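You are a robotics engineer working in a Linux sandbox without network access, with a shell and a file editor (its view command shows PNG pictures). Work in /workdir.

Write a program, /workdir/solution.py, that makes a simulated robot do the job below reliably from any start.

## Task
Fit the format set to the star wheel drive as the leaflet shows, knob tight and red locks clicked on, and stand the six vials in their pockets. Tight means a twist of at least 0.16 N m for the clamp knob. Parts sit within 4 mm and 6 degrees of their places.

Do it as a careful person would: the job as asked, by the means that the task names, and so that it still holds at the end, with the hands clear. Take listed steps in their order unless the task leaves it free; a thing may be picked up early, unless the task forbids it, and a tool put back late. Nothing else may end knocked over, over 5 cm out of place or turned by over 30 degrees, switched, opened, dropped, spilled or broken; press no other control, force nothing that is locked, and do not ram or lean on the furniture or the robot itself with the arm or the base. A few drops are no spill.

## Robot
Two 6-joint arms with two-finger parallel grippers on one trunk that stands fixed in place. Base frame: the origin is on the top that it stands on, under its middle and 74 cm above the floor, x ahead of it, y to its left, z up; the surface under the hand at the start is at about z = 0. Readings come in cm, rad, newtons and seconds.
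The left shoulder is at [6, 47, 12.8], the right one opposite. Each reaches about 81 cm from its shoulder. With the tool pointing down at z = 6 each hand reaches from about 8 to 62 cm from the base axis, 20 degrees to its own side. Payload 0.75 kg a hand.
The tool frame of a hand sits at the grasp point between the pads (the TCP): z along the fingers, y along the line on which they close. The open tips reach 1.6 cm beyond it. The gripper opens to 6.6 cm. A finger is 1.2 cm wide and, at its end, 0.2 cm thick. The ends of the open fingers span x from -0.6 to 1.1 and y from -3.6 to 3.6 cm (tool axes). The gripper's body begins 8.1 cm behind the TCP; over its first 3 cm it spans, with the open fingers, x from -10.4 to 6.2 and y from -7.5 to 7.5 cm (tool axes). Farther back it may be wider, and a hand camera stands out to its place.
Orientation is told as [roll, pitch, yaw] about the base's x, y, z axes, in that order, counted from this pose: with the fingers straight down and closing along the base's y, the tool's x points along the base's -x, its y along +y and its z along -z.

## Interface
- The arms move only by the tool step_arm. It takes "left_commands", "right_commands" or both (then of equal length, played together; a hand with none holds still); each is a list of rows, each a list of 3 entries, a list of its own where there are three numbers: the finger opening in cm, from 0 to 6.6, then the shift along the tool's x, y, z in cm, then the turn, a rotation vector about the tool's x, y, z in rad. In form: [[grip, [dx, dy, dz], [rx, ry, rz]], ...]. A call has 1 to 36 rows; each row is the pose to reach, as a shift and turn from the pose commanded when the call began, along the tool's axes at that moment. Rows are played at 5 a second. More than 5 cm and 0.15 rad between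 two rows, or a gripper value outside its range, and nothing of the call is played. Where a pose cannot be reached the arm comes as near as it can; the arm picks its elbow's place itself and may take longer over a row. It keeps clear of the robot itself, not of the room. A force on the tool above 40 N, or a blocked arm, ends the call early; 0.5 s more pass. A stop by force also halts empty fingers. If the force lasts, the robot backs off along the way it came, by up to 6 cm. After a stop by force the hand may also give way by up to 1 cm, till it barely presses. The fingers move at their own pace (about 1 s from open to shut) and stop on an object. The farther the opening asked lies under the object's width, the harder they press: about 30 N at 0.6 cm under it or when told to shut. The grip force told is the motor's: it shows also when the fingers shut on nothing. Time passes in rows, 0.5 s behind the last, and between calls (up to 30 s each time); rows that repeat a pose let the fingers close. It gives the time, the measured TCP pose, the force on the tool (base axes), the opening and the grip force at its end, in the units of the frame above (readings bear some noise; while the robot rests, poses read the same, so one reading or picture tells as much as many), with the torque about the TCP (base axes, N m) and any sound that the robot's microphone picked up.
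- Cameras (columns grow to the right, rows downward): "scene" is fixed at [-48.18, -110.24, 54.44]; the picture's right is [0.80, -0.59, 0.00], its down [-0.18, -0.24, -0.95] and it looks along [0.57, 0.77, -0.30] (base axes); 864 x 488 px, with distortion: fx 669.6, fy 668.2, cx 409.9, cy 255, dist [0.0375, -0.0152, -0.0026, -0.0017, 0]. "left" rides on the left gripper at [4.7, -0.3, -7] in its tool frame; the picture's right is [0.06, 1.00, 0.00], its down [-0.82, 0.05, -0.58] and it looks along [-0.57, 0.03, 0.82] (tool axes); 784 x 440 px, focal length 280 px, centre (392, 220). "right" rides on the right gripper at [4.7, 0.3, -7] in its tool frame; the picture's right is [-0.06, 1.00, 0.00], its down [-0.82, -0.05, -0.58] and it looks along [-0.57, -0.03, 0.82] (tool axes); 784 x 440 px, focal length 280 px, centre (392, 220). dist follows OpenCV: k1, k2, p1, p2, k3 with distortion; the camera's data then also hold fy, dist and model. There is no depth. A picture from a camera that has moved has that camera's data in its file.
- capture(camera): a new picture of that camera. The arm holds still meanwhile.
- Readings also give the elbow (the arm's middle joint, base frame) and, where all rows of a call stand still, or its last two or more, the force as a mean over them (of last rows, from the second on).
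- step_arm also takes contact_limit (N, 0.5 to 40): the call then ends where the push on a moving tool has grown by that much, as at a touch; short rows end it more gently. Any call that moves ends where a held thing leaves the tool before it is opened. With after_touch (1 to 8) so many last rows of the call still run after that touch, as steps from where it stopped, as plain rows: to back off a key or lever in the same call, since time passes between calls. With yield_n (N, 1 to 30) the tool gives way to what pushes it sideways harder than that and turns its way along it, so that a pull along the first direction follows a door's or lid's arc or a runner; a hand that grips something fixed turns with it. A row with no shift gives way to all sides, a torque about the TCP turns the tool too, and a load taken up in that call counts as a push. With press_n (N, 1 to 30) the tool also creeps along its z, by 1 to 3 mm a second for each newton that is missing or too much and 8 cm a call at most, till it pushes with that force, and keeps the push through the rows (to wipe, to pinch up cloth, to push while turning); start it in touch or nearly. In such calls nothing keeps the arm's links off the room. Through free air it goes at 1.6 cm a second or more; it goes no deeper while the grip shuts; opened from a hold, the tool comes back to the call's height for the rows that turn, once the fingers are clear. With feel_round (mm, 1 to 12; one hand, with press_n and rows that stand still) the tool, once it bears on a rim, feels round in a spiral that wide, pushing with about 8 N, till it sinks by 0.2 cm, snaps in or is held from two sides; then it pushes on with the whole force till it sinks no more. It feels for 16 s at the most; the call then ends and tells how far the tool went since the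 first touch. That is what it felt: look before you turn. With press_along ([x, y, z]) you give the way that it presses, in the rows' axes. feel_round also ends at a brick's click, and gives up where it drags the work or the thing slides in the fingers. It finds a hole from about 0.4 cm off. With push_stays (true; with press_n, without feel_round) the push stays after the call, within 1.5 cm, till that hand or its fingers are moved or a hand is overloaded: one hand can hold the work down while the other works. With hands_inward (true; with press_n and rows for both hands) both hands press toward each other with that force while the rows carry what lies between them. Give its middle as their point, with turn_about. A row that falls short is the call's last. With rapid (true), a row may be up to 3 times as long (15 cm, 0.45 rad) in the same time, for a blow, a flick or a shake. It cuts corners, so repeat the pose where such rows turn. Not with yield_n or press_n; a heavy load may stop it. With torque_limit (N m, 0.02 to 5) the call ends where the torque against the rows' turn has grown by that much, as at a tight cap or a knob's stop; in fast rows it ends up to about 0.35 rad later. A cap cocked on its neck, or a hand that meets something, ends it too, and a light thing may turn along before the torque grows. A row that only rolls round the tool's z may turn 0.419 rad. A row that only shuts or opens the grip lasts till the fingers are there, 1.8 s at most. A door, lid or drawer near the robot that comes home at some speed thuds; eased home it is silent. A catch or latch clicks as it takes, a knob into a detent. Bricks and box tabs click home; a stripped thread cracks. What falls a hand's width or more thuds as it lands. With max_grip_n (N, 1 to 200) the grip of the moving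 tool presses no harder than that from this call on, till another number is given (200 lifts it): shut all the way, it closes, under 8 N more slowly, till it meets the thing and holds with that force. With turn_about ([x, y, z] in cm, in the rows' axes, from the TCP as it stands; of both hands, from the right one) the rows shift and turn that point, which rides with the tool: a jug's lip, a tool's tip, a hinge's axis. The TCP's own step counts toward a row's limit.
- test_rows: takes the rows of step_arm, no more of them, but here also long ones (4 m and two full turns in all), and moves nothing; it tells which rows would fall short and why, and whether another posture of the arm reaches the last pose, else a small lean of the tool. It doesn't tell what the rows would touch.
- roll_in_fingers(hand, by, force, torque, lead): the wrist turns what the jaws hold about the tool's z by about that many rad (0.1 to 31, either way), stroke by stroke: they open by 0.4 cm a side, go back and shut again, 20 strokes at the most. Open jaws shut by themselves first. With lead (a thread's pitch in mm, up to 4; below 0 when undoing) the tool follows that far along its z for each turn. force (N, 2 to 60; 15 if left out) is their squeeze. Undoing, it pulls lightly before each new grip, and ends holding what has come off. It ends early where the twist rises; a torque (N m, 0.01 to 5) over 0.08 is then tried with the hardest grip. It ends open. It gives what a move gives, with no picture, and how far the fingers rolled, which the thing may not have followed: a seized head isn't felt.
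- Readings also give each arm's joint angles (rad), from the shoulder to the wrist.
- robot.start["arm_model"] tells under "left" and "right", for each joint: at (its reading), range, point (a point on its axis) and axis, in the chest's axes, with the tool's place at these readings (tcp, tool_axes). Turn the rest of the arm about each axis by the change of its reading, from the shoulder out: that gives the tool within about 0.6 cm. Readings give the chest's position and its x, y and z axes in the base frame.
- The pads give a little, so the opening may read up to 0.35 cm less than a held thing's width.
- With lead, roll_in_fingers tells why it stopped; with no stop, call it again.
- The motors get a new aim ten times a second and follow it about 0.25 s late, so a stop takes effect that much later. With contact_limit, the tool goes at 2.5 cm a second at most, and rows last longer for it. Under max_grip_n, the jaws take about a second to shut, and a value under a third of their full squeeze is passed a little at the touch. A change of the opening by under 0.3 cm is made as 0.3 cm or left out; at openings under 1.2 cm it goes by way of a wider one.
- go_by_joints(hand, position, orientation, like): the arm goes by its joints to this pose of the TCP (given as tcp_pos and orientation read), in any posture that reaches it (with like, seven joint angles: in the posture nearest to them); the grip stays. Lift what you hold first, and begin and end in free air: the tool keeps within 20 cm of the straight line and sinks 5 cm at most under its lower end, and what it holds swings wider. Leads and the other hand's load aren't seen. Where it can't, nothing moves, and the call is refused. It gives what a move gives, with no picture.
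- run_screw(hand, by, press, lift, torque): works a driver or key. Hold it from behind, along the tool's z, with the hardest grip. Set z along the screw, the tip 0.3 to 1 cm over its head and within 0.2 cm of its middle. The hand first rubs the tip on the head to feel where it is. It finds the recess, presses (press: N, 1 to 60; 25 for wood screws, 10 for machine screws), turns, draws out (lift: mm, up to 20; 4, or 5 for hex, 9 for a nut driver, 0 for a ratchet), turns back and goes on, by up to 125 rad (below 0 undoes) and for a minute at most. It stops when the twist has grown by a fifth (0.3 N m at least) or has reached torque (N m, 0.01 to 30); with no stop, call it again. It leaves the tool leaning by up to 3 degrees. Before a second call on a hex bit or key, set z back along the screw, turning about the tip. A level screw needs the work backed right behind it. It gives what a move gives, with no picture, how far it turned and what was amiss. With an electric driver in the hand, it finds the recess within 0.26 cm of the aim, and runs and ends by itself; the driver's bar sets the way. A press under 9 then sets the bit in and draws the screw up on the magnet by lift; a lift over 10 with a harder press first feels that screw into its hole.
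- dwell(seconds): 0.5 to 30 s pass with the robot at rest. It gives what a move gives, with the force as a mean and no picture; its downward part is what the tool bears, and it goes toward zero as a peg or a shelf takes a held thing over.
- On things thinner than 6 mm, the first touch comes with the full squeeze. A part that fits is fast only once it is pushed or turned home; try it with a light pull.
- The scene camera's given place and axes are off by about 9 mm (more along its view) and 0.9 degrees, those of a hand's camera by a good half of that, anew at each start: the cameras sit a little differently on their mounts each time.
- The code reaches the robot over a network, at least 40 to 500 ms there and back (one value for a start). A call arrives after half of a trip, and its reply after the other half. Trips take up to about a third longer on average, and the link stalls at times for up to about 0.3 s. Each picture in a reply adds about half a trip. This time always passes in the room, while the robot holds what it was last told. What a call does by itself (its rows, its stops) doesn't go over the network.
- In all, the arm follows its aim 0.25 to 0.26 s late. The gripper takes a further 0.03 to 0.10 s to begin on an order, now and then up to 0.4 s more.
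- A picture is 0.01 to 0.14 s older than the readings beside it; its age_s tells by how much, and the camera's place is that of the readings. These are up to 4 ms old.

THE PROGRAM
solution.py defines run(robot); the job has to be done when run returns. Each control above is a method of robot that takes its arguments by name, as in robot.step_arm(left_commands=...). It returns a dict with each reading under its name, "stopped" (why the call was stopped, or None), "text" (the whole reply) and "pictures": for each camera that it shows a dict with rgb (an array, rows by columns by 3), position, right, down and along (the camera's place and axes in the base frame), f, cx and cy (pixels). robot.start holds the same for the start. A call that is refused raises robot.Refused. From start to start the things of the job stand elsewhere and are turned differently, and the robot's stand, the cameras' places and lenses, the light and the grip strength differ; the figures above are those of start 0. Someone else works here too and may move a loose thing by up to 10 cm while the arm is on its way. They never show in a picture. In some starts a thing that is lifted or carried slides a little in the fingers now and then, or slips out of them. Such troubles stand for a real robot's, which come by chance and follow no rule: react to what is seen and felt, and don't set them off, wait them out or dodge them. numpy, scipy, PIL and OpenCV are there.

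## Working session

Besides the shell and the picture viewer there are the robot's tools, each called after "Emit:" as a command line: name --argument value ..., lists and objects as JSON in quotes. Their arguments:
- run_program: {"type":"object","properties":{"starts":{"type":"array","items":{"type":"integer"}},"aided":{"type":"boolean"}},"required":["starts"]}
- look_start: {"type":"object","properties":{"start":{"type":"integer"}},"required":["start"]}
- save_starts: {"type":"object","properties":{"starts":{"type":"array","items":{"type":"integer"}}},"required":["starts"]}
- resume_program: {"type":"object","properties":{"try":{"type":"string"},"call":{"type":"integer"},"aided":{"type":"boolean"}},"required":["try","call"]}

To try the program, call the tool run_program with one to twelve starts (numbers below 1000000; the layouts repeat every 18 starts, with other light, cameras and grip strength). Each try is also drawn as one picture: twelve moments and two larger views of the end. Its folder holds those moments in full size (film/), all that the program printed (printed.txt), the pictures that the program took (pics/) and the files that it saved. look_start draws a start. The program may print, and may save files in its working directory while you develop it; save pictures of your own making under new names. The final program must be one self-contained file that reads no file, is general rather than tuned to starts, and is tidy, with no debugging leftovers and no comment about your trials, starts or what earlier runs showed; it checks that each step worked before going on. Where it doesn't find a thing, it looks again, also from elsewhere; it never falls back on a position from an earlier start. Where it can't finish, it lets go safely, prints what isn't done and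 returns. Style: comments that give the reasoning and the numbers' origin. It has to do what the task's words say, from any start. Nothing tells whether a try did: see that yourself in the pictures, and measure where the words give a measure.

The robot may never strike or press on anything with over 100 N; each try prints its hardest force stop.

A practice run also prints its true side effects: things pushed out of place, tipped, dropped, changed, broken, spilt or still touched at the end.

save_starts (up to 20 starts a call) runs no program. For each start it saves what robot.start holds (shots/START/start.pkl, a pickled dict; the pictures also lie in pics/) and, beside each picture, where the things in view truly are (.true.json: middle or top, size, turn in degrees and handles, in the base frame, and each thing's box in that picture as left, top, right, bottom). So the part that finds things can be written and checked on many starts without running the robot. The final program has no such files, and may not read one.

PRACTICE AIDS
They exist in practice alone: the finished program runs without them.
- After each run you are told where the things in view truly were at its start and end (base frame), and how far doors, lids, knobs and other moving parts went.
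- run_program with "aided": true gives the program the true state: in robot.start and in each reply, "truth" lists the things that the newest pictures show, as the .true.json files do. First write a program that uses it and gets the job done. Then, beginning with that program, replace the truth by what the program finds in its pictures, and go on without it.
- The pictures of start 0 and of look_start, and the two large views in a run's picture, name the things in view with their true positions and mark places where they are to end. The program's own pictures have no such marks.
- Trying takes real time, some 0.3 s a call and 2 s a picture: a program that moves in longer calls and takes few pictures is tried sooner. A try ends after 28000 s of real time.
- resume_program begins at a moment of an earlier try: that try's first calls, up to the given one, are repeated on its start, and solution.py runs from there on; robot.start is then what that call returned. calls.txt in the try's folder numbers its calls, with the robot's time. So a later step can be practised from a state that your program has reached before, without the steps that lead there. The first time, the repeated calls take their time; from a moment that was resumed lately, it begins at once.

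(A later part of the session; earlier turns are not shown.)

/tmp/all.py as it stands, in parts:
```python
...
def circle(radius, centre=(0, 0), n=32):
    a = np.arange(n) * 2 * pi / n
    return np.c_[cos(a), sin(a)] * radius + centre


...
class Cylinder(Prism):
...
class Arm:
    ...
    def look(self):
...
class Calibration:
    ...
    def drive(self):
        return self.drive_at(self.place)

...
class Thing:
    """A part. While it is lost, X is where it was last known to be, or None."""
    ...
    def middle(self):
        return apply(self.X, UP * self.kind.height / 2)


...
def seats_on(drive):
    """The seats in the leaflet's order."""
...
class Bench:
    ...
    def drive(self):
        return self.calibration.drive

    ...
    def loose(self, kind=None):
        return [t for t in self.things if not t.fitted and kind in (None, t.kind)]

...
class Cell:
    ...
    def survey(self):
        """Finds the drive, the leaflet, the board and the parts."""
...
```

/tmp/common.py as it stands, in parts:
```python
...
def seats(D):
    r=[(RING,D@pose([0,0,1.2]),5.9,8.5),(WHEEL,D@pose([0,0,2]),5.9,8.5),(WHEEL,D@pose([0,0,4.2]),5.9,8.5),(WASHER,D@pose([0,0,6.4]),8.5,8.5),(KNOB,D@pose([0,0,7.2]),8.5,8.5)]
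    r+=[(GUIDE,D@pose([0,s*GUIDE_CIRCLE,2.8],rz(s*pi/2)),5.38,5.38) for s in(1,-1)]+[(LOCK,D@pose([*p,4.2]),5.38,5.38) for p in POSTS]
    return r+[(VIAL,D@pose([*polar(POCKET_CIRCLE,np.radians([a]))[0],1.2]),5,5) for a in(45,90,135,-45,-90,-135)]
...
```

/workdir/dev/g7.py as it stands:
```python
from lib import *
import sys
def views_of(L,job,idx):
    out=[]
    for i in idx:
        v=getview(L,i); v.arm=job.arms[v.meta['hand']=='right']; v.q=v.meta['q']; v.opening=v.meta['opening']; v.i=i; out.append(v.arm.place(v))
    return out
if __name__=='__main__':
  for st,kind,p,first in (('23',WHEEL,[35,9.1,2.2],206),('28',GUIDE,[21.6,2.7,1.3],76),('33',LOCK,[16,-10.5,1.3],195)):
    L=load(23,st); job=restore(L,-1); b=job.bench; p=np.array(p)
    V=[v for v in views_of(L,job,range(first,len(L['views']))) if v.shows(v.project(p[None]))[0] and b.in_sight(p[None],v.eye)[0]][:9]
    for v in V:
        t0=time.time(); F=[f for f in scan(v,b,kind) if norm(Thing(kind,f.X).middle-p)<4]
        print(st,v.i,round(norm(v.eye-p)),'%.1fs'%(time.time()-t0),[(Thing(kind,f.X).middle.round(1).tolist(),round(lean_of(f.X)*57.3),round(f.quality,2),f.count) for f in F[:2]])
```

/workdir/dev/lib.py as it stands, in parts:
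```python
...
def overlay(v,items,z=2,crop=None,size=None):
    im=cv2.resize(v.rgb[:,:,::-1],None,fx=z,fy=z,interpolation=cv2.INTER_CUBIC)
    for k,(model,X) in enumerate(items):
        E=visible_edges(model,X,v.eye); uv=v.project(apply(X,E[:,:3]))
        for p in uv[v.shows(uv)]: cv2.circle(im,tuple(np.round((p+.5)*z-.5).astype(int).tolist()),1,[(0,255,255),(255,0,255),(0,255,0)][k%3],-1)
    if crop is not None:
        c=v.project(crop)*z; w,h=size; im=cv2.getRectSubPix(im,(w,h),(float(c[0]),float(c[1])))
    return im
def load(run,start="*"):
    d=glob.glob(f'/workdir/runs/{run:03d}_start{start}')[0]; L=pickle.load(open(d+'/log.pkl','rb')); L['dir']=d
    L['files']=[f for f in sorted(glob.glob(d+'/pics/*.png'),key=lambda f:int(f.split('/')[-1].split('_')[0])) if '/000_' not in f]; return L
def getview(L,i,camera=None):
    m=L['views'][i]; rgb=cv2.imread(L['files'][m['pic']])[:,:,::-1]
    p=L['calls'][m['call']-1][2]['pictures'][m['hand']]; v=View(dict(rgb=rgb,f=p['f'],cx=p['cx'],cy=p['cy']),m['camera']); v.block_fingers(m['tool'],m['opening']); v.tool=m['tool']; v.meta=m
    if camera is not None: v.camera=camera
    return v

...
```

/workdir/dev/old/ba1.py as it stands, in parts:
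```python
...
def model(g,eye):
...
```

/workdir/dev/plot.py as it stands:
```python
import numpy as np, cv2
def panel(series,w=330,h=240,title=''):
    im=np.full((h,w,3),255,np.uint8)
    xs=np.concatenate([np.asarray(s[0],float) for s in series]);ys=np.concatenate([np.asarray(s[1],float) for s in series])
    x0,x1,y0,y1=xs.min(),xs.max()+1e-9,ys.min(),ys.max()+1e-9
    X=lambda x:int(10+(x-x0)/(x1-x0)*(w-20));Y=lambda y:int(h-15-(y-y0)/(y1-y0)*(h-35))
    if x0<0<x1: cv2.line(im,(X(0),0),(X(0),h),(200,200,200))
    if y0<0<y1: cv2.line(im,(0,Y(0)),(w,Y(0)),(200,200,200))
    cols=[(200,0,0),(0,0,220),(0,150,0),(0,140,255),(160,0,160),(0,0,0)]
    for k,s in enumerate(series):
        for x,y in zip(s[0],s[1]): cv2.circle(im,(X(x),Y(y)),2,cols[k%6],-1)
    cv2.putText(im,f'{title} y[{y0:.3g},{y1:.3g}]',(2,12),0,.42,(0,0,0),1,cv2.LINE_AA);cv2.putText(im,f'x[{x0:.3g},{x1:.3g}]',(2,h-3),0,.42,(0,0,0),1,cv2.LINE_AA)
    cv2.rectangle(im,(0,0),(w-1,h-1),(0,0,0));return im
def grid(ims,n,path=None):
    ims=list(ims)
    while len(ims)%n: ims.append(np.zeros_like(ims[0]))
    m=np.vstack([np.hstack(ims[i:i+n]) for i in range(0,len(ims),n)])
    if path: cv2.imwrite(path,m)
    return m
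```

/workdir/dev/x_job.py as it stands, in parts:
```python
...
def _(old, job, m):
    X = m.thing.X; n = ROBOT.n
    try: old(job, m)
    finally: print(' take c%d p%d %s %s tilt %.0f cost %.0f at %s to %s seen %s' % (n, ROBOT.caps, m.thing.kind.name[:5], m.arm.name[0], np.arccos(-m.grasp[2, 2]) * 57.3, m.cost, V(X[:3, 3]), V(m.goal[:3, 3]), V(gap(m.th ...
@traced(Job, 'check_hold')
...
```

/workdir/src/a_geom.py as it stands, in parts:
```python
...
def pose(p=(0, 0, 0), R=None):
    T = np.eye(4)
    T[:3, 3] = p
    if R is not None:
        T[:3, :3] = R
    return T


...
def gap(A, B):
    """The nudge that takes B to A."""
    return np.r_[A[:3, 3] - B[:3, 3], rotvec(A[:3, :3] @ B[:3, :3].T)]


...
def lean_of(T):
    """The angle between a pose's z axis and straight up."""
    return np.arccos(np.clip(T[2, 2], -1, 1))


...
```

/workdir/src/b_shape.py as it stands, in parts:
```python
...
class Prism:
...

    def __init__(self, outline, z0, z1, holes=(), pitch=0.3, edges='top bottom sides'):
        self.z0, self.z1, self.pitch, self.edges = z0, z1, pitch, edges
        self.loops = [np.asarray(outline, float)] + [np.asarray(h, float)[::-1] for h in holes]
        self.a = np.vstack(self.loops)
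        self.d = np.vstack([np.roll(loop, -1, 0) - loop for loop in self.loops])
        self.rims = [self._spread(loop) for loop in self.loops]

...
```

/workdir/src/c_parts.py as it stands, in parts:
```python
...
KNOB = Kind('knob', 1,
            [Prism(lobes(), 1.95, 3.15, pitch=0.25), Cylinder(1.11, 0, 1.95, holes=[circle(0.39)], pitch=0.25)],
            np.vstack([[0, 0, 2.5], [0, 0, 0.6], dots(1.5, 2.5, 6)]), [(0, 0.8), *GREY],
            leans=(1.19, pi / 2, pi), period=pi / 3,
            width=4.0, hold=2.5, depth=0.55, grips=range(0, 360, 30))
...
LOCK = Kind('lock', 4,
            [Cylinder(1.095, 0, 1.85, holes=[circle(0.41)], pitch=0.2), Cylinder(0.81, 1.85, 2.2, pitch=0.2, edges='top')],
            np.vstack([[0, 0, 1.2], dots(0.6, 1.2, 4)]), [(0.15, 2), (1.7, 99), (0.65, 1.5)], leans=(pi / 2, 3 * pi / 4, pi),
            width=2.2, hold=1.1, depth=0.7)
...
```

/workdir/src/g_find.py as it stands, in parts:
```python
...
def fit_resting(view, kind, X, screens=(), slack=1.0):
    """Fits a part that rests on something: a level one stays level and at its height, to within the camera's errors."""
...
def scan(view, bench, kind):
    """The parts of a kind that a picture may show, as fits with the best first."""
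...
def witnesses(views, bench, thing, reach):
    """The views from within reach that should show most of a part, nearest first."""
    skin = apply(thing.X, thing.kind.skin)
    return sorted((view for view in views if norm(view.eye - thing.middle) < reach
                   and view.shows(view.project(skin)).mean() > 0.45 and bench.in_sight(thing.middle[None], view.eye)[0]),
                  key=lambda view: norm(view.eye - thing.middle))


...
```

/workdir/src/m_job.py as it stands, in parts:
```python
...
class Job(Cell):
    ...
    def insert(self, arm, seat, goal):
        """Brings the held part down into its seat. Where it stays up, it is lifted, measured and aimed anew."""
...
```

```bash
cd /workdir && ls runs/026_start104 && ls runs/026_start104/pics | wc -l && head -5 runs/026_start104/calls.txt && grep -c . runs/026_start104/calls.txt && grep -n capture runs/026_start104/calls.txt | tail -45 | cut -c1-100 | awk '{printf "%s | ", $0}'; echo; cat dev/lib.py; grep -n -A28 "== knob" runs/025_start62/out.txt | cut -c1-220
```

```text
calls.txt
film
film.png
pics
printed.txt
solution.py
192
1 3.8 s step_arm
2 7.4 s step_arm
3 12.1 s step_arm
4 12.2 s capture
5 15.8 s step_arm
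284
165:165 336.6 s capture | 171:171 346.0 s capture | 177:177 352.4 s capture | 179:179 364.0 s capture | 182:182 378.4 s capture | 185:185 397.8 s capture | 188:188 412.0 s capture | 191:191 431.6 s capture | 194:194 447.2 s capture | 197:197 465.5 s capture | 200:200 481.1 s capture | 203:203 501.1 s capture | 206:206 515.4 s capture | 209:209 534.1 s capture | 212:212 546.8 s capture | 214:214 558.5 s capture | 216:216 566.2 s capture | 218:218 578.4 s capture | 220:220 585.6 s capture | 222:222 595.1 s capture | 225:225 599.8 s capture | 228:228 606.8 s capture | 230:230 612.7 s capture | 232:232 614.4 s capture | 235:235 630.4 s capture | 238:238 639.1 s capture | 240:240 650.5 s capture | 242:242 653.4 s capture | 244:244 659.5 s capture | 246:246 665.8 s capture | 248:248 671.5 s capture | 252:252 697.6 s capture | 254:254 700.9 s capture | 257:257 711.0 s capture | 259:259 714.1 s capture | 261:261 718.1 s capture | 263:263 722.2 s capture | 267:267 737.5 s capture | 269:269 740.6 s capture | 271:271 744.7 s capture | 274:274 753.6 s capture | 276:276 755.2 s capture | 278:278 757.9 s capture | 280:280 760.8 s capture | 283:283 769.3 s capture | 
import glob,pickle,time,json
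exec(''.join(open(f).read() for f in sorted(glob.glob('/workdir/src/[a-y]_*.py'))))
from plot import *
np.set_printoptions(precision=3,suppress=True,linewidth=170)
def campose(p):
    R=np.array([p['right'],p['down'],p['along']]).T; u,s,vt=np.linalg.svd(R); return pose(p['position'],u@vt)
def overlay(v,items,z=2,crop=None,size=None):
    im=cv2.resize(v.rgb[:,:,::-1],None,fx=z,fy=z,interpolation=cv2.INTER_CUBIC)
    for k,(model,X) in enumerate(items):
        E=visible_edges(model,X,v.eye); uv=v.project(apply(X,E[:,:3]))
        for p in uv[v.shows(uv)]: cv2.circle(im,tuple(np.round((p+.5)*z-.5).astype(int).tolist()),1,[(0,255,255),(255,0,255),(0,255,0)][k%3],-1)
    if crop is not None:
        c=v.project(crop)*z; w,h=size; im=cv2.getRectSubPix(im,(w,h),(float(c[0]),float(c[1])))
    return im
def load(run,start="*"):
    d=glob.glob(f'/workdir/runs/{run:03d}_start{start}')[0]; L=pickle.load(open(d+'/log.pkl','rb')); L['dir']=d
    L['files']=[f for f in sorted(glob.glob(d+'/pics/*.png'),key=lambda f:int(f.split('/')[-1].split('_')[0])) if '/000_' not in f]; return L
def getview(L,i,camera=None):
    m=L['views'][i]; rgb=cv2.imread(L['files'][m['pic']])[:,:,::-1]
    p=L['calls'][m['call']-1][2]['pictures'][m['hand']]; v=View(dict(rgb=rgb,f=p['f'],cx=p['cx'],cy=p['cy']),m['camera']); v.block_fingers(m['tool'],m['opening']); v.tool=m['tool']; v.meta=m
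    if camera is not None: v.camera=camera
    return v

class Fake:
    def __init__(s,start): s.start=start

def restore(L,k):
    """a Job as at snapshot k"""
    job=Job(Fake(L['start'])); S=L['snap'][k]; job.calibration.place=S['place']; b=job.bench; b.board,b.leaflet=S['board'],S['leaflet']
    for t,(n,X,lost,fitted) in zip(b.things,S['things']): t.X,t.lost,t.fitted=X,lost,fitted
    job.seats=seats_on(b.drive)
    for s,(X,i) in zip(job.seats,S['seats']): s.X=X; s.thing=None if i is None else b.things[i]
    for a,(e,g,lag,grip,bi) in zip(job.arms,S['arms']): a.errors,a.grey,a.lag,a.grip,a.biases=e,g,lag,grip,list(bi)
    job.out=job.arms[S['out']=='right']; at(job,L,S['call']); return job
def at(job,L,call):
    r=next(c[2] for c in L['calls'][call-1::-1] if 'time_s' in c[2])
    for a in job.arms: a.read(r)
37:== knob call 178 t397
38- take c178 p52 knob l tilt 140 cost 10 at [18.8 36.4 3.2] to [33.4 24.8 1.9] seen [0.0 0.0 0.0 0.0 0.0 0.0] down [36.0 -36.8 68.7] open 6.6
39-knob: it is not where it was
40- search knob 1 pics [('[18.9 36.4 1.7]', 'lean 180', 'was', '[18.8 36.4 3.2]')]
41- take c182 p54 knob l tilt 140 cost 10 at [18.9 36.4 3.2] to [33.4 24.8 1.9] seen [0.0 0.0 0.0 0.0 0.0 0.0] down [39.5 -35.6 68.6] open 6.6
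42-knob: it is not where it was
43- search knob 1 pics [('[18.9 36.3 1.6]', 'lean 180', 'was', '[18.9 36.4 3.2]')]
44-  near p57  q0.75 n127 [0.4 -0.3 1.2 -0.3 0.9 -59.7]
45- take c186 p57 knob l tilt 140 cost 12 at [18.9 36.3 3.2] to [33.4 24.8 1.9] seen [1.8 0.6 3.5 0.3 -0.0 -0.4] down [-0.5 1.3 -1.1] open 2.2
46-  hold p58 q0.57 0.58 [-0.3 0.3 -0.8 1.3 0.7 -1.4] open 2.17 z 4.76
47- take c203 p59 knob l tilt 50 cost 11 at [33.4 24.8 1.9] to [12.5 16.5 0.0] seen [0.0 0.0 0.0 0.0 0.0 0.0] down [-45.5 -26.6 72.9] open 6.6
48-knob: it is not where it was
49- search knob 1 pics [('[31.3 24.4 2.2]', 'lean 90', 'was', '[33.4 24.8 1.9]')]
50- take c208 p61 knob l tilt 60 cost 10 at [32.6 25.2 2.2] to [18.5 18.0 0.0] seen [0.0 0.0 0.0 0.0 0.0 0.0] down [-19.1 -44.7 86.1] open 6.6
51-knob: it is not where it was
52- search knob 1 pics [('[31.3 24.3 2.3]', 'lean 90', 'was', '[32.6 25.2 2.2]')]
53-  near p64  q0.80 n88 [-0.2 -0.6 0.4 -0.4 0.6 -0.3]
54- take c214 p64 knob l tilt -40 cost 12 at [32.6 25.2 2.2] to [32.0 24.0 0.0] seen [0.8 0.7 -1.6 -6.3 -3.9 -0.3] down [0.1 0.1 -1.6] open 4.05
55-  hold p65 q0.98 0.98 [0.0 0.2 -0.2 0.3 0.5 -0.6] open 4.05 z 2.98
56-  near p67  q0.83 n77 [0.3 -0.4 -0.2 -0.5 0.2 59.7]
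57- take c232 p67 knob l tilt 0 cost 9 at [32.0 24.0 0.0] to [33.0 0.9 8.0] seen [-1.1 0.5 0.8 -0.1 -0.1 0.2] down [-0.7 -0.1 -0.4] open 4.05
58-  hold p68 q0.82 0.82 [-0.7 0.0 0.3 -0.0 -1.3 -0.1] open 4.05 z 10.57
59-  aim q0.69 n52 [-0.1 -0.3 -0.0]
60-  descend from [-0.5 -0.1 8.3 0.0 0.4 0.3] 8.03[0.4 0.4] 8.04 end [0.4 0.2 0.4 -0.4 -0.4 -0.1]
61-  hold p69 q0.82 0.82 [-0.4 -0.2 -0.2 0.5 -1.5 0.0] open 4.05 z 8.06
62-   [call 300 step_arm stopped: stopped in row 9 (left hand): the torque grew by the amount asked; the commanded pose is now the measured one ]
63-  screw True | 0.07@2.3 | 0.07@2.3 | 0.04@2.3 | 0.05@2.3 | 0.07@2.3 | 0.03@2.3 | 0.08@2.3 | -0.32S@-1.0 0.33@-0.9 ''
64-  seen p70  q0.82 n89 [-0.1 0.1 -0.4 -0.1 -0.8 7.3]
65-== guide call 307 t725
```

View /workdir/runs/026_start104/film.png

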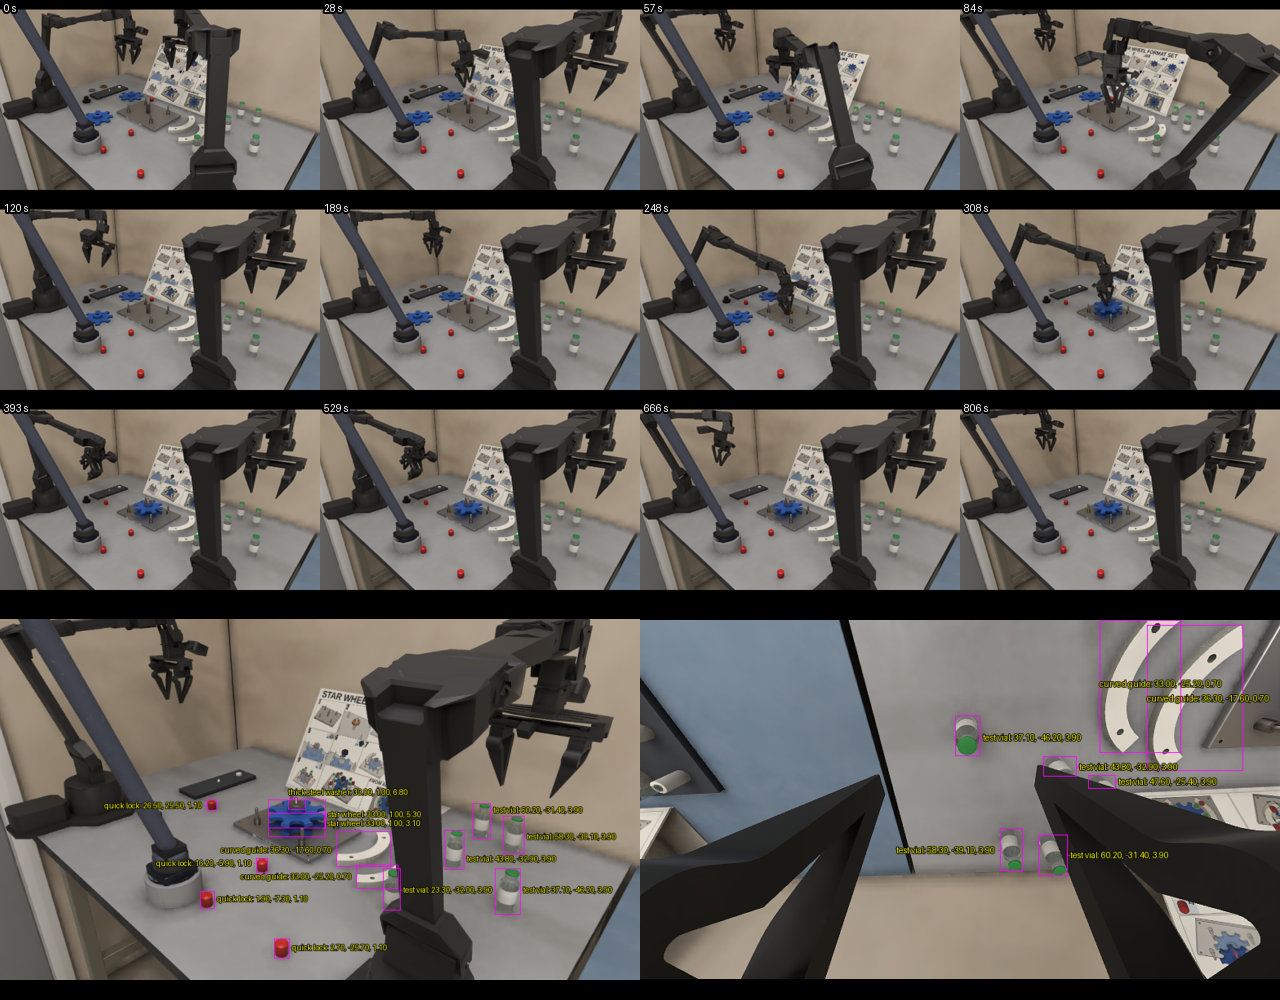

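```bash
cd /workdir && ls runs/026_start104/pics | grep png | tail -48 | tr '\n' ' '; cat runs/026_start104/pics/$(ls runs/026_start104/pics | grep json | tail -1); python3 - <<'E'
import cv2,glob,numpy as np
fs=sorted(glob.glob('/workdir/runs/026_start104/pics/*.png'))
fs=[f for f in fs if '/000_' not in f]
calls=[int(l.split()[0]) for l in open('/workdir/runs/026_start104/calls.txt') if 'capture' in l]
print(len(fs),len(calls))
m=dict(zip(calls,fs))
ims=[]
for c in (179,182,185,188,191,194,212,214,216,222,225,228):
    im=cv2.resize(cv2.imread(m[c]),(520,292),interpolation=cv2.INTER_AREA); cv2.putText(im,'%d %s'%(c,m[c][-13:]),(5,20),0,0.6,(0,255,255),2); ims.append(im)
cv2.imwrite('/workdir/viz/a.png',np.vstack([np.hstack(ims[i:i+3]) for i in range(0,12,3)]))
E
```

```text
184_left.png 186_left.png 190_left.png 195_left.png 202_left.png 208_left.png 211_left.png 214_left.png 218_left.png 221_left.png 225_left.png 228_left.png 232_left.png 235_left.png 239_left.png 242_left.png 246_left.png 249_left.png 252_left.png 254_left.png 256_left.png 258_left.png 261_left.png 264_left.png 267_left.png 269_left.png 271_left.png 275_left.png 278_left.png 280_left.png 282_left.png 284_left.png 287_left.png 289_left.png 293_right.png 296_right.png 299_right.png 301_right.png 303_right.png 305_right.png 309_left.png 312_left.png 314_left.png 317_left.png 319_left.png 321_left.png 323_left.png 326_left.png {"position": [49.05, 52.08, 28.75], "right": [0.7275, -0.6861, 0.0094], "down": [-0.3886, -0.4006, 0.8297], "along": [-0.5654, -0.6073, -0.558], "f": 280.2, "cx": 392.0, "cy": 220.0, "age_s": 0.088}93 93
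```

View /workdir/viz/a.png

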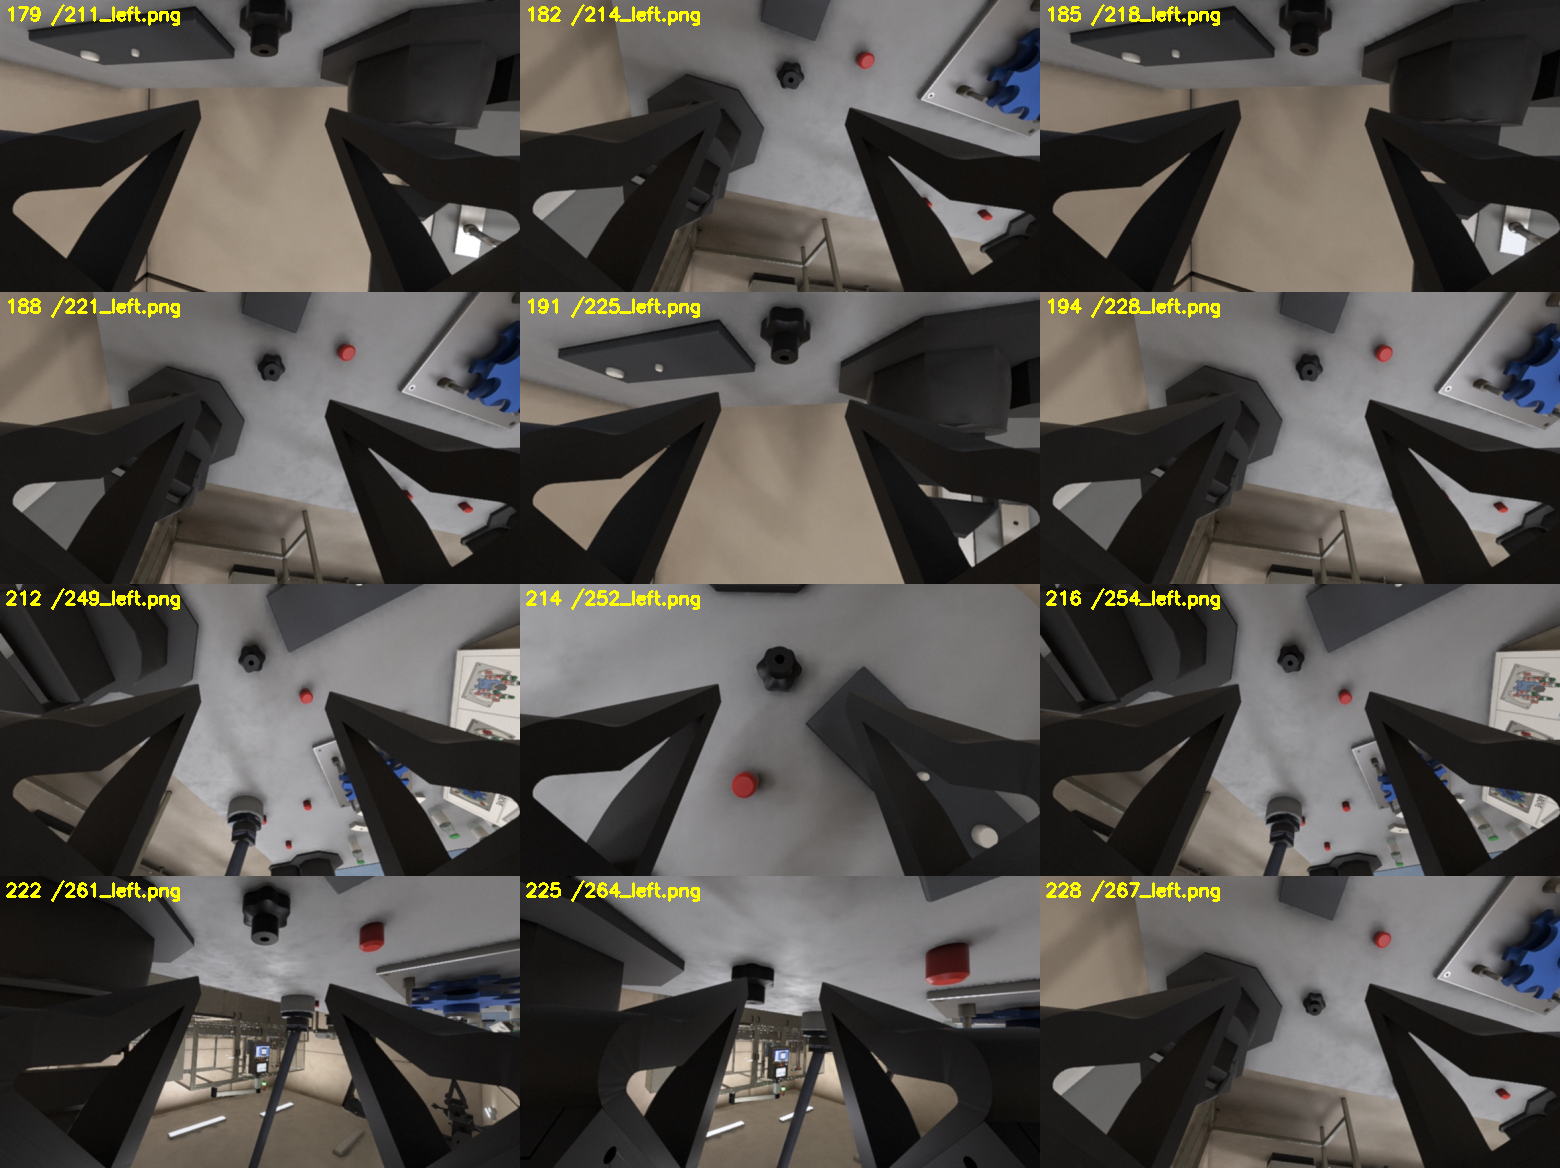

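Emit:
save_starts --starts '[104]'

```text
shots/104: start.pkl, pics/000_scene.true.json, pics/000_right.true.json, pics/000_left.true.json
```

```bash
cd /workdir/dev && cat > rep.py <<'E'
"""offline replay of an untraced run: calibration + survey from its pictures"""
from lib import *
import os
class Tape:
    def __init__(s,run,start):
        s.dir=f'/workdir/runs/{run:03d}_start{start}'
        s.start=pickle.load(open(f'/workdir/shots/{start}/start.pkl','rb'))
        s.files=[f for f in sorted(glob.glob(s.dir+'/pics/*.png'),key=lambda f:int(f.split('/')[-1].split('_')[0])) if '/000_' not in f]
        s.calls=[int(l.split()[0]) for l in open(s.dir+'/calls.txt') if 'capture' in l]; s.k=0
    def pic(s,k):
        f=s.files[k]; p=json.load(open(f[:-3]+'json')); p['rgb']=cv2.imread(f)[:,:,::-1]; return f.split('_')[-1][:-4],p
    def capture(s,camera):
        h,p=s.pic(s.k); assert h==camera,(s.k,h,camera); s.k+=1; return dict(pictures={h:p})
def replay(run,start):
    cache=f'/tmp/rep_{run}_{start}.pkl'; T=Tape(run,start); job=Job(T); job.tape=T
    for a in job.arms: a.follow=lambda p:None; a.swing=lambda a,b:[]
    job.travel=lambda *a,**k:None
    b=job.bench
    if os.path.exists(cache):
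        S=pickle.load(open(cache,'rb')); job.calibration.place,b.board,b.leaflet=S[:3]; job.nsurvey=S[5]
        for a,(e,g) in zip(job.arms,S[3]): a.errors,a.grey=e,g
        for t,(X,l) in zip(b.things,S[4]): t.X,t.lost=X,l
    else:
        job.survey(); job.nsurvey=T.k
        pickle.dump((job.calibration.place,b.board,b.leaflet,[(a.errors,a.grey) for a in job.arms],[(t.X,t.lost) for t in b.things],T.k),open(cache,'wb'))
    job.seats=seats_on(b.drive)
    return job
def view_at(job,call=None,k=None,opening=6.6):
    T=job.tape; T.k=T.calls.index(call) if k is None else k; a=job.arms[T.pic(T.k)[0]=='right']; a.opening=opening; return a.look()
E
time python3 - <<'E'
from rep import *
job=replay(26,104); print(job.nsurvey,job.bench.drive[:3,3])
for t in job.bench.things: print(t.kind.name,None if t.X is None else (t.middle.round(1),round(lean_of(t.X)*57.3)))
E
```

```text
28 [32.409  0.956  0.   ]
star wheel (array([14.3, 15.6,  1.1]), 0)
star wheel (array([41.8, 23.4,  1.1]), 0)
guide (array([ 35.7, -19.4,   0.7]), 0)
guide (array([ 32.3, -27. ,   0.7]), 0)
bronze ring (array([40.1, 47.6,  0.4]), 0)
lock (array([ 1. , -7.1,  1.1]), 0)
lock (array([15.5, -5.9,  1.1]), 0)
lock (array([  1.9, -25.5,   1.1]), 0)
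lock (array([45.7, 11. ,  1.1]), 0)
vial (array([ 46.8, -25.6,   3.9]), 0)
vial (array([ 57.7, -39.4,   3.9]), 0)
vial (array([ 59.4, -31.7,   3.9]), 0)
vial (array([ 36.4, -46.4,   3.9]), 0)
vial (array([ 22.7, -32. ,   3.9]), 0)
vial (array([ 43.1, -33. ,   3.9]), 0)
knob (array([20.7, 35.5,  1.6]), 180)
washer (array([31.6, 47.4,  0.4]), 0)
real	2m48.991s
user	2m48.514s
sys	0m0.392s
```

```bash
cd /workdir/dev && cat > k1.py <<'E'
from rep import *
job=replay(26,104); b=job.bench; knob=b.loose(KNOB)[0]; X0=knob.X.copy()
for s in job.seats[:4]:
    t=b.loose(s.kind)[0]; t.X,t.fitted=s.X,True
min(b.loose(LOCK),key=lambda t:norm(t.middle[:2]-[45.7,11])).X=pose([26.1,25.6,0])
ims=[]
for c in (179,182,191,212,214,222,228,230,232,235,238,240):
    v=view_at(job,c); X=X0 if c<225 else pose([-8.1,-3.9,0])@X0
    f=fit_resting(v,KNOB,X); sc=scan(v,b,KNOB)
    t=Thing(KNOB,X); to=v.eye-t.middle
    print(c,'elev %.0f dist %.0f'%(np.degrees(np.arcsin(to[2]/norm(to))),norm(to)),'q %.2f n %d'%(f.quality,f.count),(gap(f.X,X)*[10,10,10,57,57,57]).round(1),'wit',len(witnesses([v],b,t,52)),'scan',[(round(s.quality,2),Thing(KNOB,s.X).middle.round(1).tolist(),round(lean_of(s.X)*57.3)) for s in sc])
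    im=overlay(v,[(KNOB.model,f.X)],3,t.middle,(330,300)); im=cv2.convertScaleAbs(im,alpha=1.8); cv2.putText(im,str(c),(5,20),0,0.6,(0,255,255),2); ims.append(im)
cv2.imwrite('/workdir/viz/a.png',np.vstack([np.hstack(ims[i:i+4]) for i in range(0,12,4)]))
E
python3 k1.py
```

```text
179 elev 27 dist 18 q 0.55 n 125 [-0.6 -0.9  1.   0.2 -0.  -0. ] wit 1 scan [(0.55, [20.6, 35.4, 1.7], 180)]
182 elev 75 dist 31 q 0.66 n 151 [-0.6 -2.1  0.2 -0.1  0.1 -0.5] wit 1 scan [(0.66, [20.6, 35.3, 1.6], 180)]
191 elev 33 dist 18 q 0.55 n 138 [-0.2  0.1  0.2  0.2 -0.   0.2] wit 1 scan [(0.55, [20.7, 35.5, 1.6], 180)]
212 elev 75 dist 31 q 0.65 n 148 [-0.3 -1.7  0.2 -0.1  0.1  0. ] wit 1 scan [(0.65, [20.6, 35.3, 1.6], 180)]
214 elev 67 dist 19 q 0.54 n 141 [-1.3 -1.3  1.6  0.   0.1 -0.5] wit 1 scan [(0.59, [26.4, 37.5, 3.0], 92), (0.56, [25.6, 35.3, 2.0], 88), (0.54, [20.5, 35.4, 1.7], 180)]
222 elev 33 dist 18 q 0.55 n 136 [-0.5 -2.4  1.5 -0.1  0.1 -0.4] wit 1 scan [(0.55, [20.6, 35.3, 1.7], 180)]
228 elev 61 dist 34 q 0.64 n 141 [-1.2 -2.8 -0.4 -0.   0.1 -2.1] wit 1 scan [(0.64, [12.5, 31.3, 1.5], 180)]
230 elev 46 dist 41 q 0.63 n 139 [-1.4 -1.9 -0.5 -0.   0.1 -1.8] wit 1 scan [(0.63, [12.5, 31.4, 1.5], 180)]
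232 elev 42 dist 41 q 0.63 n 144 [-1.3 -2.8 -0.5 -0.   0.1 -2.2] wit 1 scan [(0.64, [12.5, 31.4, 1.5], 180)]
235 elev 58 dist 35 q 0.61 n 132 [-1.6 -2.3 -0.2  0.   0.1 -2. ] wit 1 scan [(0.54, [13.3, 31.0, 1.5], 0)]
238 elev 47 dist 38 q 0.61 n 135 [-1.7 -3.5 -0.4 -0.1 -0.  -1.5] wit 1 scan [(0.6, [12.4, 31.3, 1.5], 180)]
240 elev 56 dist 35 q 0.56 n 140 [-0.5 -1.5 -0.4  0.1 -0.  -1.1] wit 1 scan [(0.56, [12.5, 31.5, 1.5], 180)]
```

View /workdir/viz/a.png

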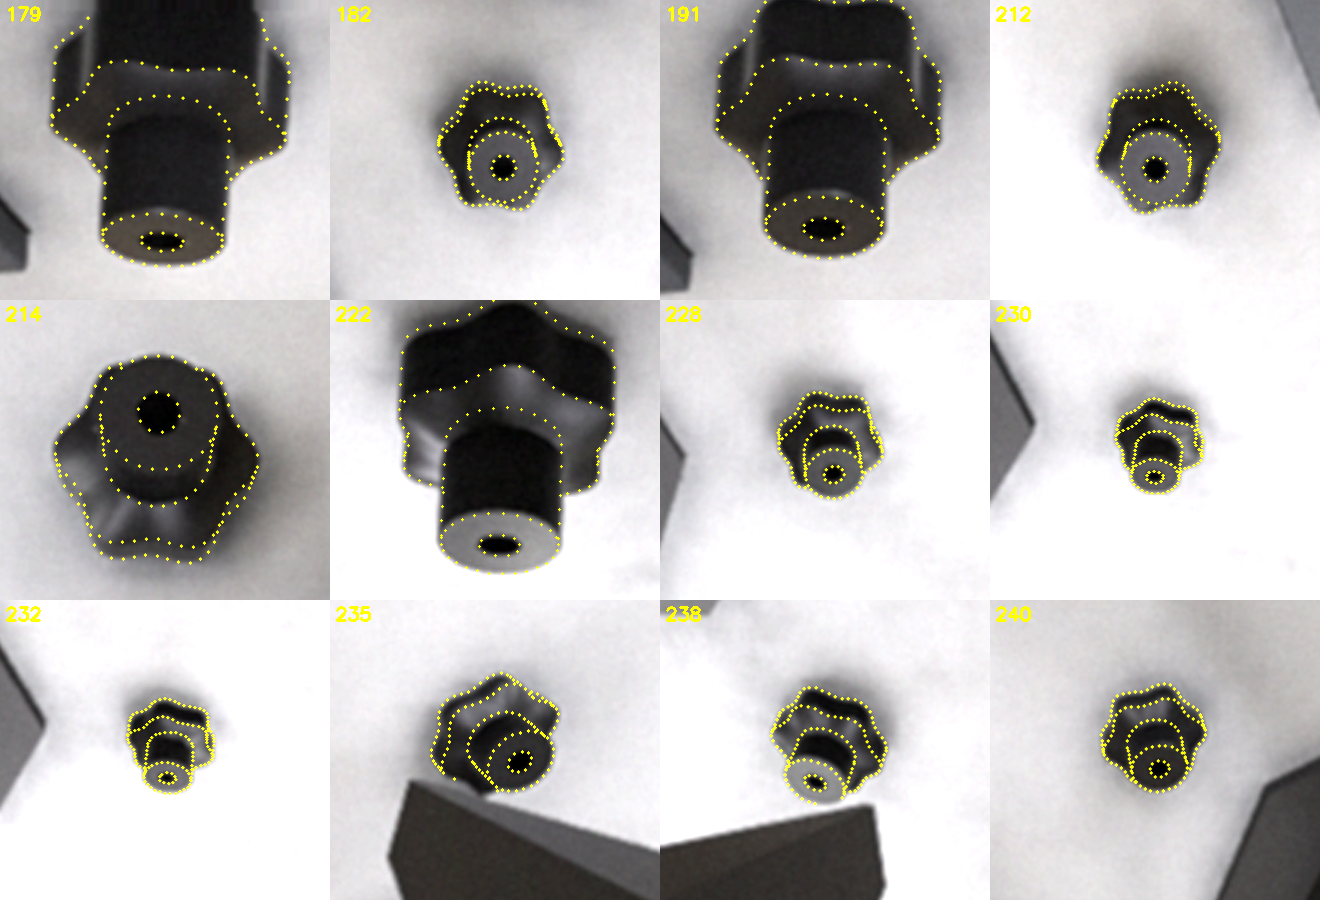

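```bash
cd /workdir/dev && cat > k2.py <<'E'
from rep import *
job=replay(26,104); b=job.bench; knob=b.loose(KNOB)[0]; X0=knob.X.copy()
head=KNOB.model[0]
variants={'old':KNOB.model,
 'noroot':[head,Cylinder(1.11,0,1.95,holes=[circle(0.39)],pitch=0.25,edges='bottom sides')],
 'root1.5':[head,Cylinder(1.11,0,1.5,holes=[circle(0.39)],pitch=0.25),Cylinder(1.2,1.52,1.95,edges='')],
 'root1.5b':[head,Cylinder(1.11,0,1.5,holes=[circle(0.39)],pitch=0.25),Cylinder(1.08,1.5,1.95,edges='')],
 'noroot1.5':[head,Cylinder(1.11,0,1.5,holes=[circle(0.39)],pitch=0.25,edges='bottom sides'),Cylinder(1.11,1.5,1.95,edges='')]}
cases=[]
for c in (179,182,191,212,214,222,228,230,232,235,238,240):
    cases.append((view_at(job,c),X0 if c<225 else pose([-8.1,-3.9,0])@X0))
L=load(25,'62')
for p,X in ((52,None),(53,None),(54,None),(59,1),(60,1),(61,1),(62,1),(64,1),(67,2),(70,3)):
    pass
for n,m in variants.items():
    KNOB.model=m
    print('%-10s'%n,' '.join('%.2f'%fit_resting(v,KNOB,X).quality for v,X in cases))
E
python3 k2.py; python3 - <<'E'
import sys; sys.path.insert(0,'/workdir/dev')
import os; os.chdir('/workdir/dev')
from lib import *
L=load(25,'62'); ims=[]
for i,m in enumerate(L['views']):
    if 52<=m['pic']+1<=67:
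        t=[t for t in m['truth'] or [] if 'knob' in t['name']]
        if t and m['pic']+1 in (58,59,60,61,62,64,65,67):
            v=getview(L,i); im=overlay(v,[],3,np.array(t[0]['centre']),(330,300)); im=cv2.convertScaleAbs(im,alpha=1.8); cv2.putText(im,'%d %s %s'%(m['pic']+1,t[0]['tilt'],t[0]['centre']),(5,20),0,0.5,(0,0,255),2); ims.append(im)
while len(ims)<8: ims.append(0*ims[0])
cv2.imwrite('/workdir/viz/a.png',np.vstack([np.hstack(ims[i:i+4]) for i in range(0,8,4)]))
E
```

```text
old        0.55 0.66 0.55 0.65 0.54 0.55 0.64 0.63 0.63 0.61 0.61 0.56
noroot     0.60 0.68 0.60 0.68 0.56 0.60 0.67 0.69 0.69 0.65 0.66 0.60
root1.5    0.56 0.66 0.57 0.64 0.53 0.56 0.66 0.68 0.69 0.64 0.68 0.58
root1.5b   0.56 0.66 0.57 0.64 0.53 0.56 0.66 0.68 0.69 0.64 0.68 0.58
noroot1.5  0.60 0.68 0.61 0.67 0.57 0.60 0.67 0.70 0.70 0.66 0.67 0.61
```

View /workdir/viz/a.png

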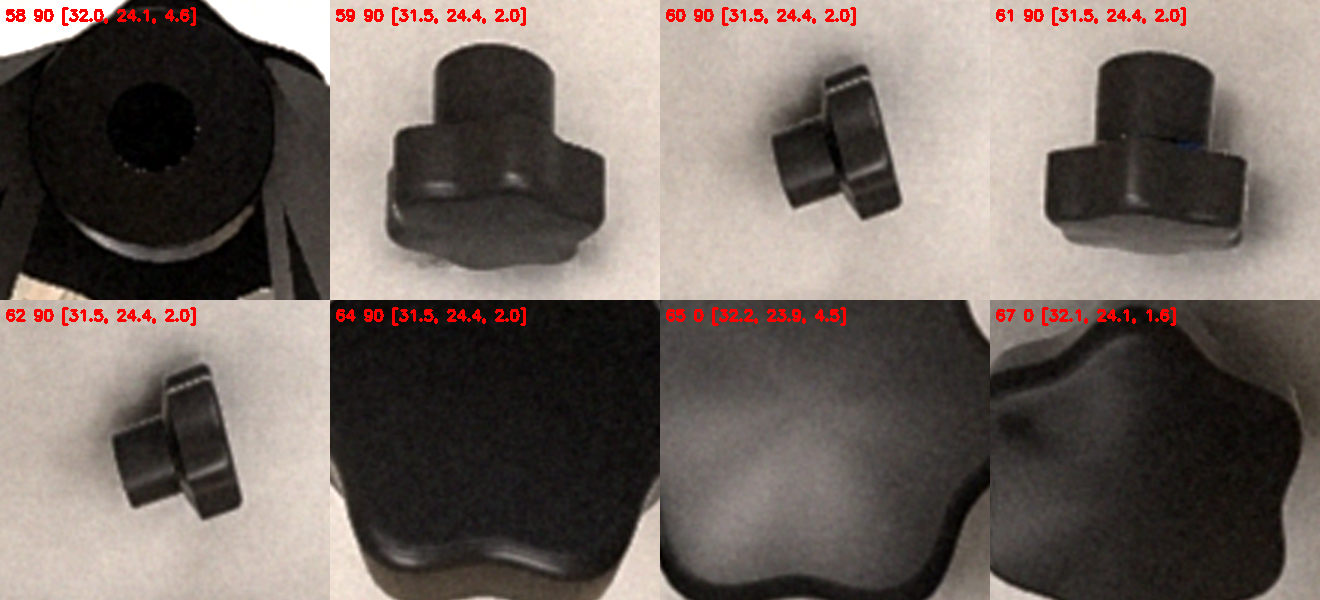

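```bash
cd /workdir/dev && cat g8.py; cat z_log.py; sed -n 1,22p x_job.py; ls -d ../runs/02[0-5]_* | tr '\n' ' '; df -h /workdir | tail -1
```

```text
from lib import *
from g7 import views_of
from data import NAMES
from t3 import true_middle
import sys,resource
cv2.setNumThreads(1)
for a in sys.argv[1:]:
    run,st=a.split('_'); L=load(int(run),st); job=restore(L,0); b=job.bench
    n=sum(m['call']<=L['snap'][0]['call'] for m in L['views']); V=views_of(L,job,range(n)); truth=[]
    for v in V: truth+=[t for t in v.meta['truth'] or [] if t['name'] in NAMES and not any(t['centre']==u['centre'] for u in truth)]
    b.things=[Thing(k) for k in KINDS for _ in range(k.count)]; out=[]
    for kind in KINDS:
        update(b,V,kind); T=[t for t in truth if NAMES[t['name']] is kind]
        for t in b.loose(kind):
            d=min([norm(t.middle-true_middle(u)) for u in T]) if t.X is not None else None
            out.append(kind.name[:2]+('MISSING' if d is None else '%.1f'%d if d<1.5 else '??%s'%t.middle.round()))
    print(a,' '.join(out),'rss',resource.getrusage(0).ru_maxrss//1024,'cpu',round(time.process_time()),flush=True)


# ---- development logging
import pickle, time, traceback
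LOG = dict(calls=[], fits=[], views=[], notes=[])
class Logged:
    def __init__(s, robot):
        s._r = robot; s.start = robot.start; s.Refused = robot.Refused; s.n = 0; s.caps = 0; s.truth = robot.start.get('truth')
        LOG['start'] = s.strip(robot.start)
    def strip(s, r):
        r = dict(r); r['pictures'] = {c: {k: v for k, v in p.items() if k != 'rgb'} for c, p in r.get('pictures', {}).items()}; return r
    def __getattr__(s, name):
        def call(**k):
            r = getattr(s._r, name)(**k); s.n += 1; s.caps += len(r.get('pictures', {}))
            if r.get('truth') and r.get('pictures'): s.truth = r['truth']
            LOG['calls'].append((name, k, s.strip(r)))
            if r.get('stopped'): print('   [call', s.n, name, 'stopped:', r['stopped'], ']')
            return r
        return call
_look = Arm.look
def look(self):
    v = _look(self); v.id = len(LOG['views'])
    LOG['views'].append(dict(hand=self.name, pic=self.robot.caps - 1, call=self.robot.n, camera=v.camera, tool=v.tool, q=v.q, opening=self.opening, truth=self.robot.truth)); return v
Arm.look = look
_fit = Fit.__init__
def fit_init(self, views, model, guess, sigma, *a, **k):
    _fit(self, views, model, guess, sigma, *a, **k)
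    name = next((n for n, m in globals().items() if m is model or (isinstance(m, Kind) and m.model is model)), None)
    if name and all(hasattr(v, 'id') for v in views):
        LOG['fits'].append(dict(views=[v.id for v in views], cams=[v.camera for v in views], model=name, guess=guess, sigma=sigma, X=self.X, q=self.quality, n=self.count))
Fit.__init__ = fit_init
_run = run
def run(robot):
    import builtins; out = open('out.txt', 'w'); globals()['print'] = lambda *a, **k: builtins.print(*a, file=out, flush=True)
    np.set_printoptions(precision=1, suppress=True, linewidth=200, formatter={'float': lambda x: '%.1f' % x})
    t = time.time(); r = Logged(robot); globals()['ROBOT'] = r
    try:
        _run(r)
    except Exception:
        print(traceback.format_exc()[-1500:])
    finally:
        pickle.dump(LOG, open('log.pkl', 'wb')); builtins.print('real', round(time.time() - t), 's; cpu', round(time.process_time()), 'calls', r.n, 'pics', r.caps)


# ---- tracing
MM = np.array([10, 10, 10, 57.3, 57.3, 57.3])
def traced(cls, name):
    def deco(f):
        old = getattr(cls, name) if cls else globals()[name]
        def new(*a, **k): return f(old, *a, **k)
        setattr(cls, name, new) if cls else globals().__setitem__(name, new)
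    return deco
def now(): return next(c[2]['time_s'] for c in LOG['calls'][::-1] if 'time_s' in c[2])
def V(a): return '[' + ' '.join('%.1f' % x for x in a) + ']'
def snap(job):
    LOG.setdefault('snap', []).append(dict(call=ROBOT.n, things=[(t.kind.name, t.X, t.lost, t.fitted) for t in job.bench.things], seats=[(s.X, job.bench.things.index(s.thing) if s.thing else None) for s in job.seats],
        board=job.bench.board, leaflet=job.bench.leaflet, place=job.calibration.place, arms=[(a.errors, a.grey, a.lag, a.grip, a.biases[-9:]) for a in job.arms], out=job.out.name))
@traced(Job, 'survey')
def _(old, job):
    old(job); LOG['cal'] = (job.calibration.place, [a.errors for a in job.arms]); globals()['JOB'] = job
    print('survey t%.0f cpu%.0f' % (now(), time.process_time()), V(job.calibration.place * [1, 1, 57.3]), 'missing', [t.kind.name for t in job.bench.things if t.lost])
@traced(Job, 'fill')
def _(old, job, seat):
    snap(job); print('== %s call %d t%.0f' % (seat.kind.name, ROBOT.n, now())); return old(job, seat)
../runs/020_start14 ../runs/021_start6 ../runs/022_start11 ../runs/022_start13 ../runs/022_start14 ../runs/022_start16 ../runs/022_start17 ../runs/022_start4 ../runs/022_start6 ../runs/022_start7 ../runs/023_start18 ../runs/023_start22 ../runs/023_start23 ../runs/023_start25 ../runs/023_start26 ../runs/023_start28 ../runs/023_start30 ../runs/023_start33 ../runs/024_start36 ../runs/024_start37 ../runs/024_start38 ../runs/024_start39 ../runs/024_start40 ../runs/024_start41 ../runs/024_start44 ../runs/024_start45 ../runs/024_start46 ../runs/024_start48 ../runs/024_start50 ../runs/024_start51 ../runs/025_start56 ../runs/025_start60 ../runs/025_start61 ../runs/025_start62 ../runs/025_start66 ../runs/025_start67 ../runs/025_start68 ../runs/025_start69 ../runs/025_start70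 ../runs/025_start71 /dev/vda        252G  6.0G   76G   8% /
```

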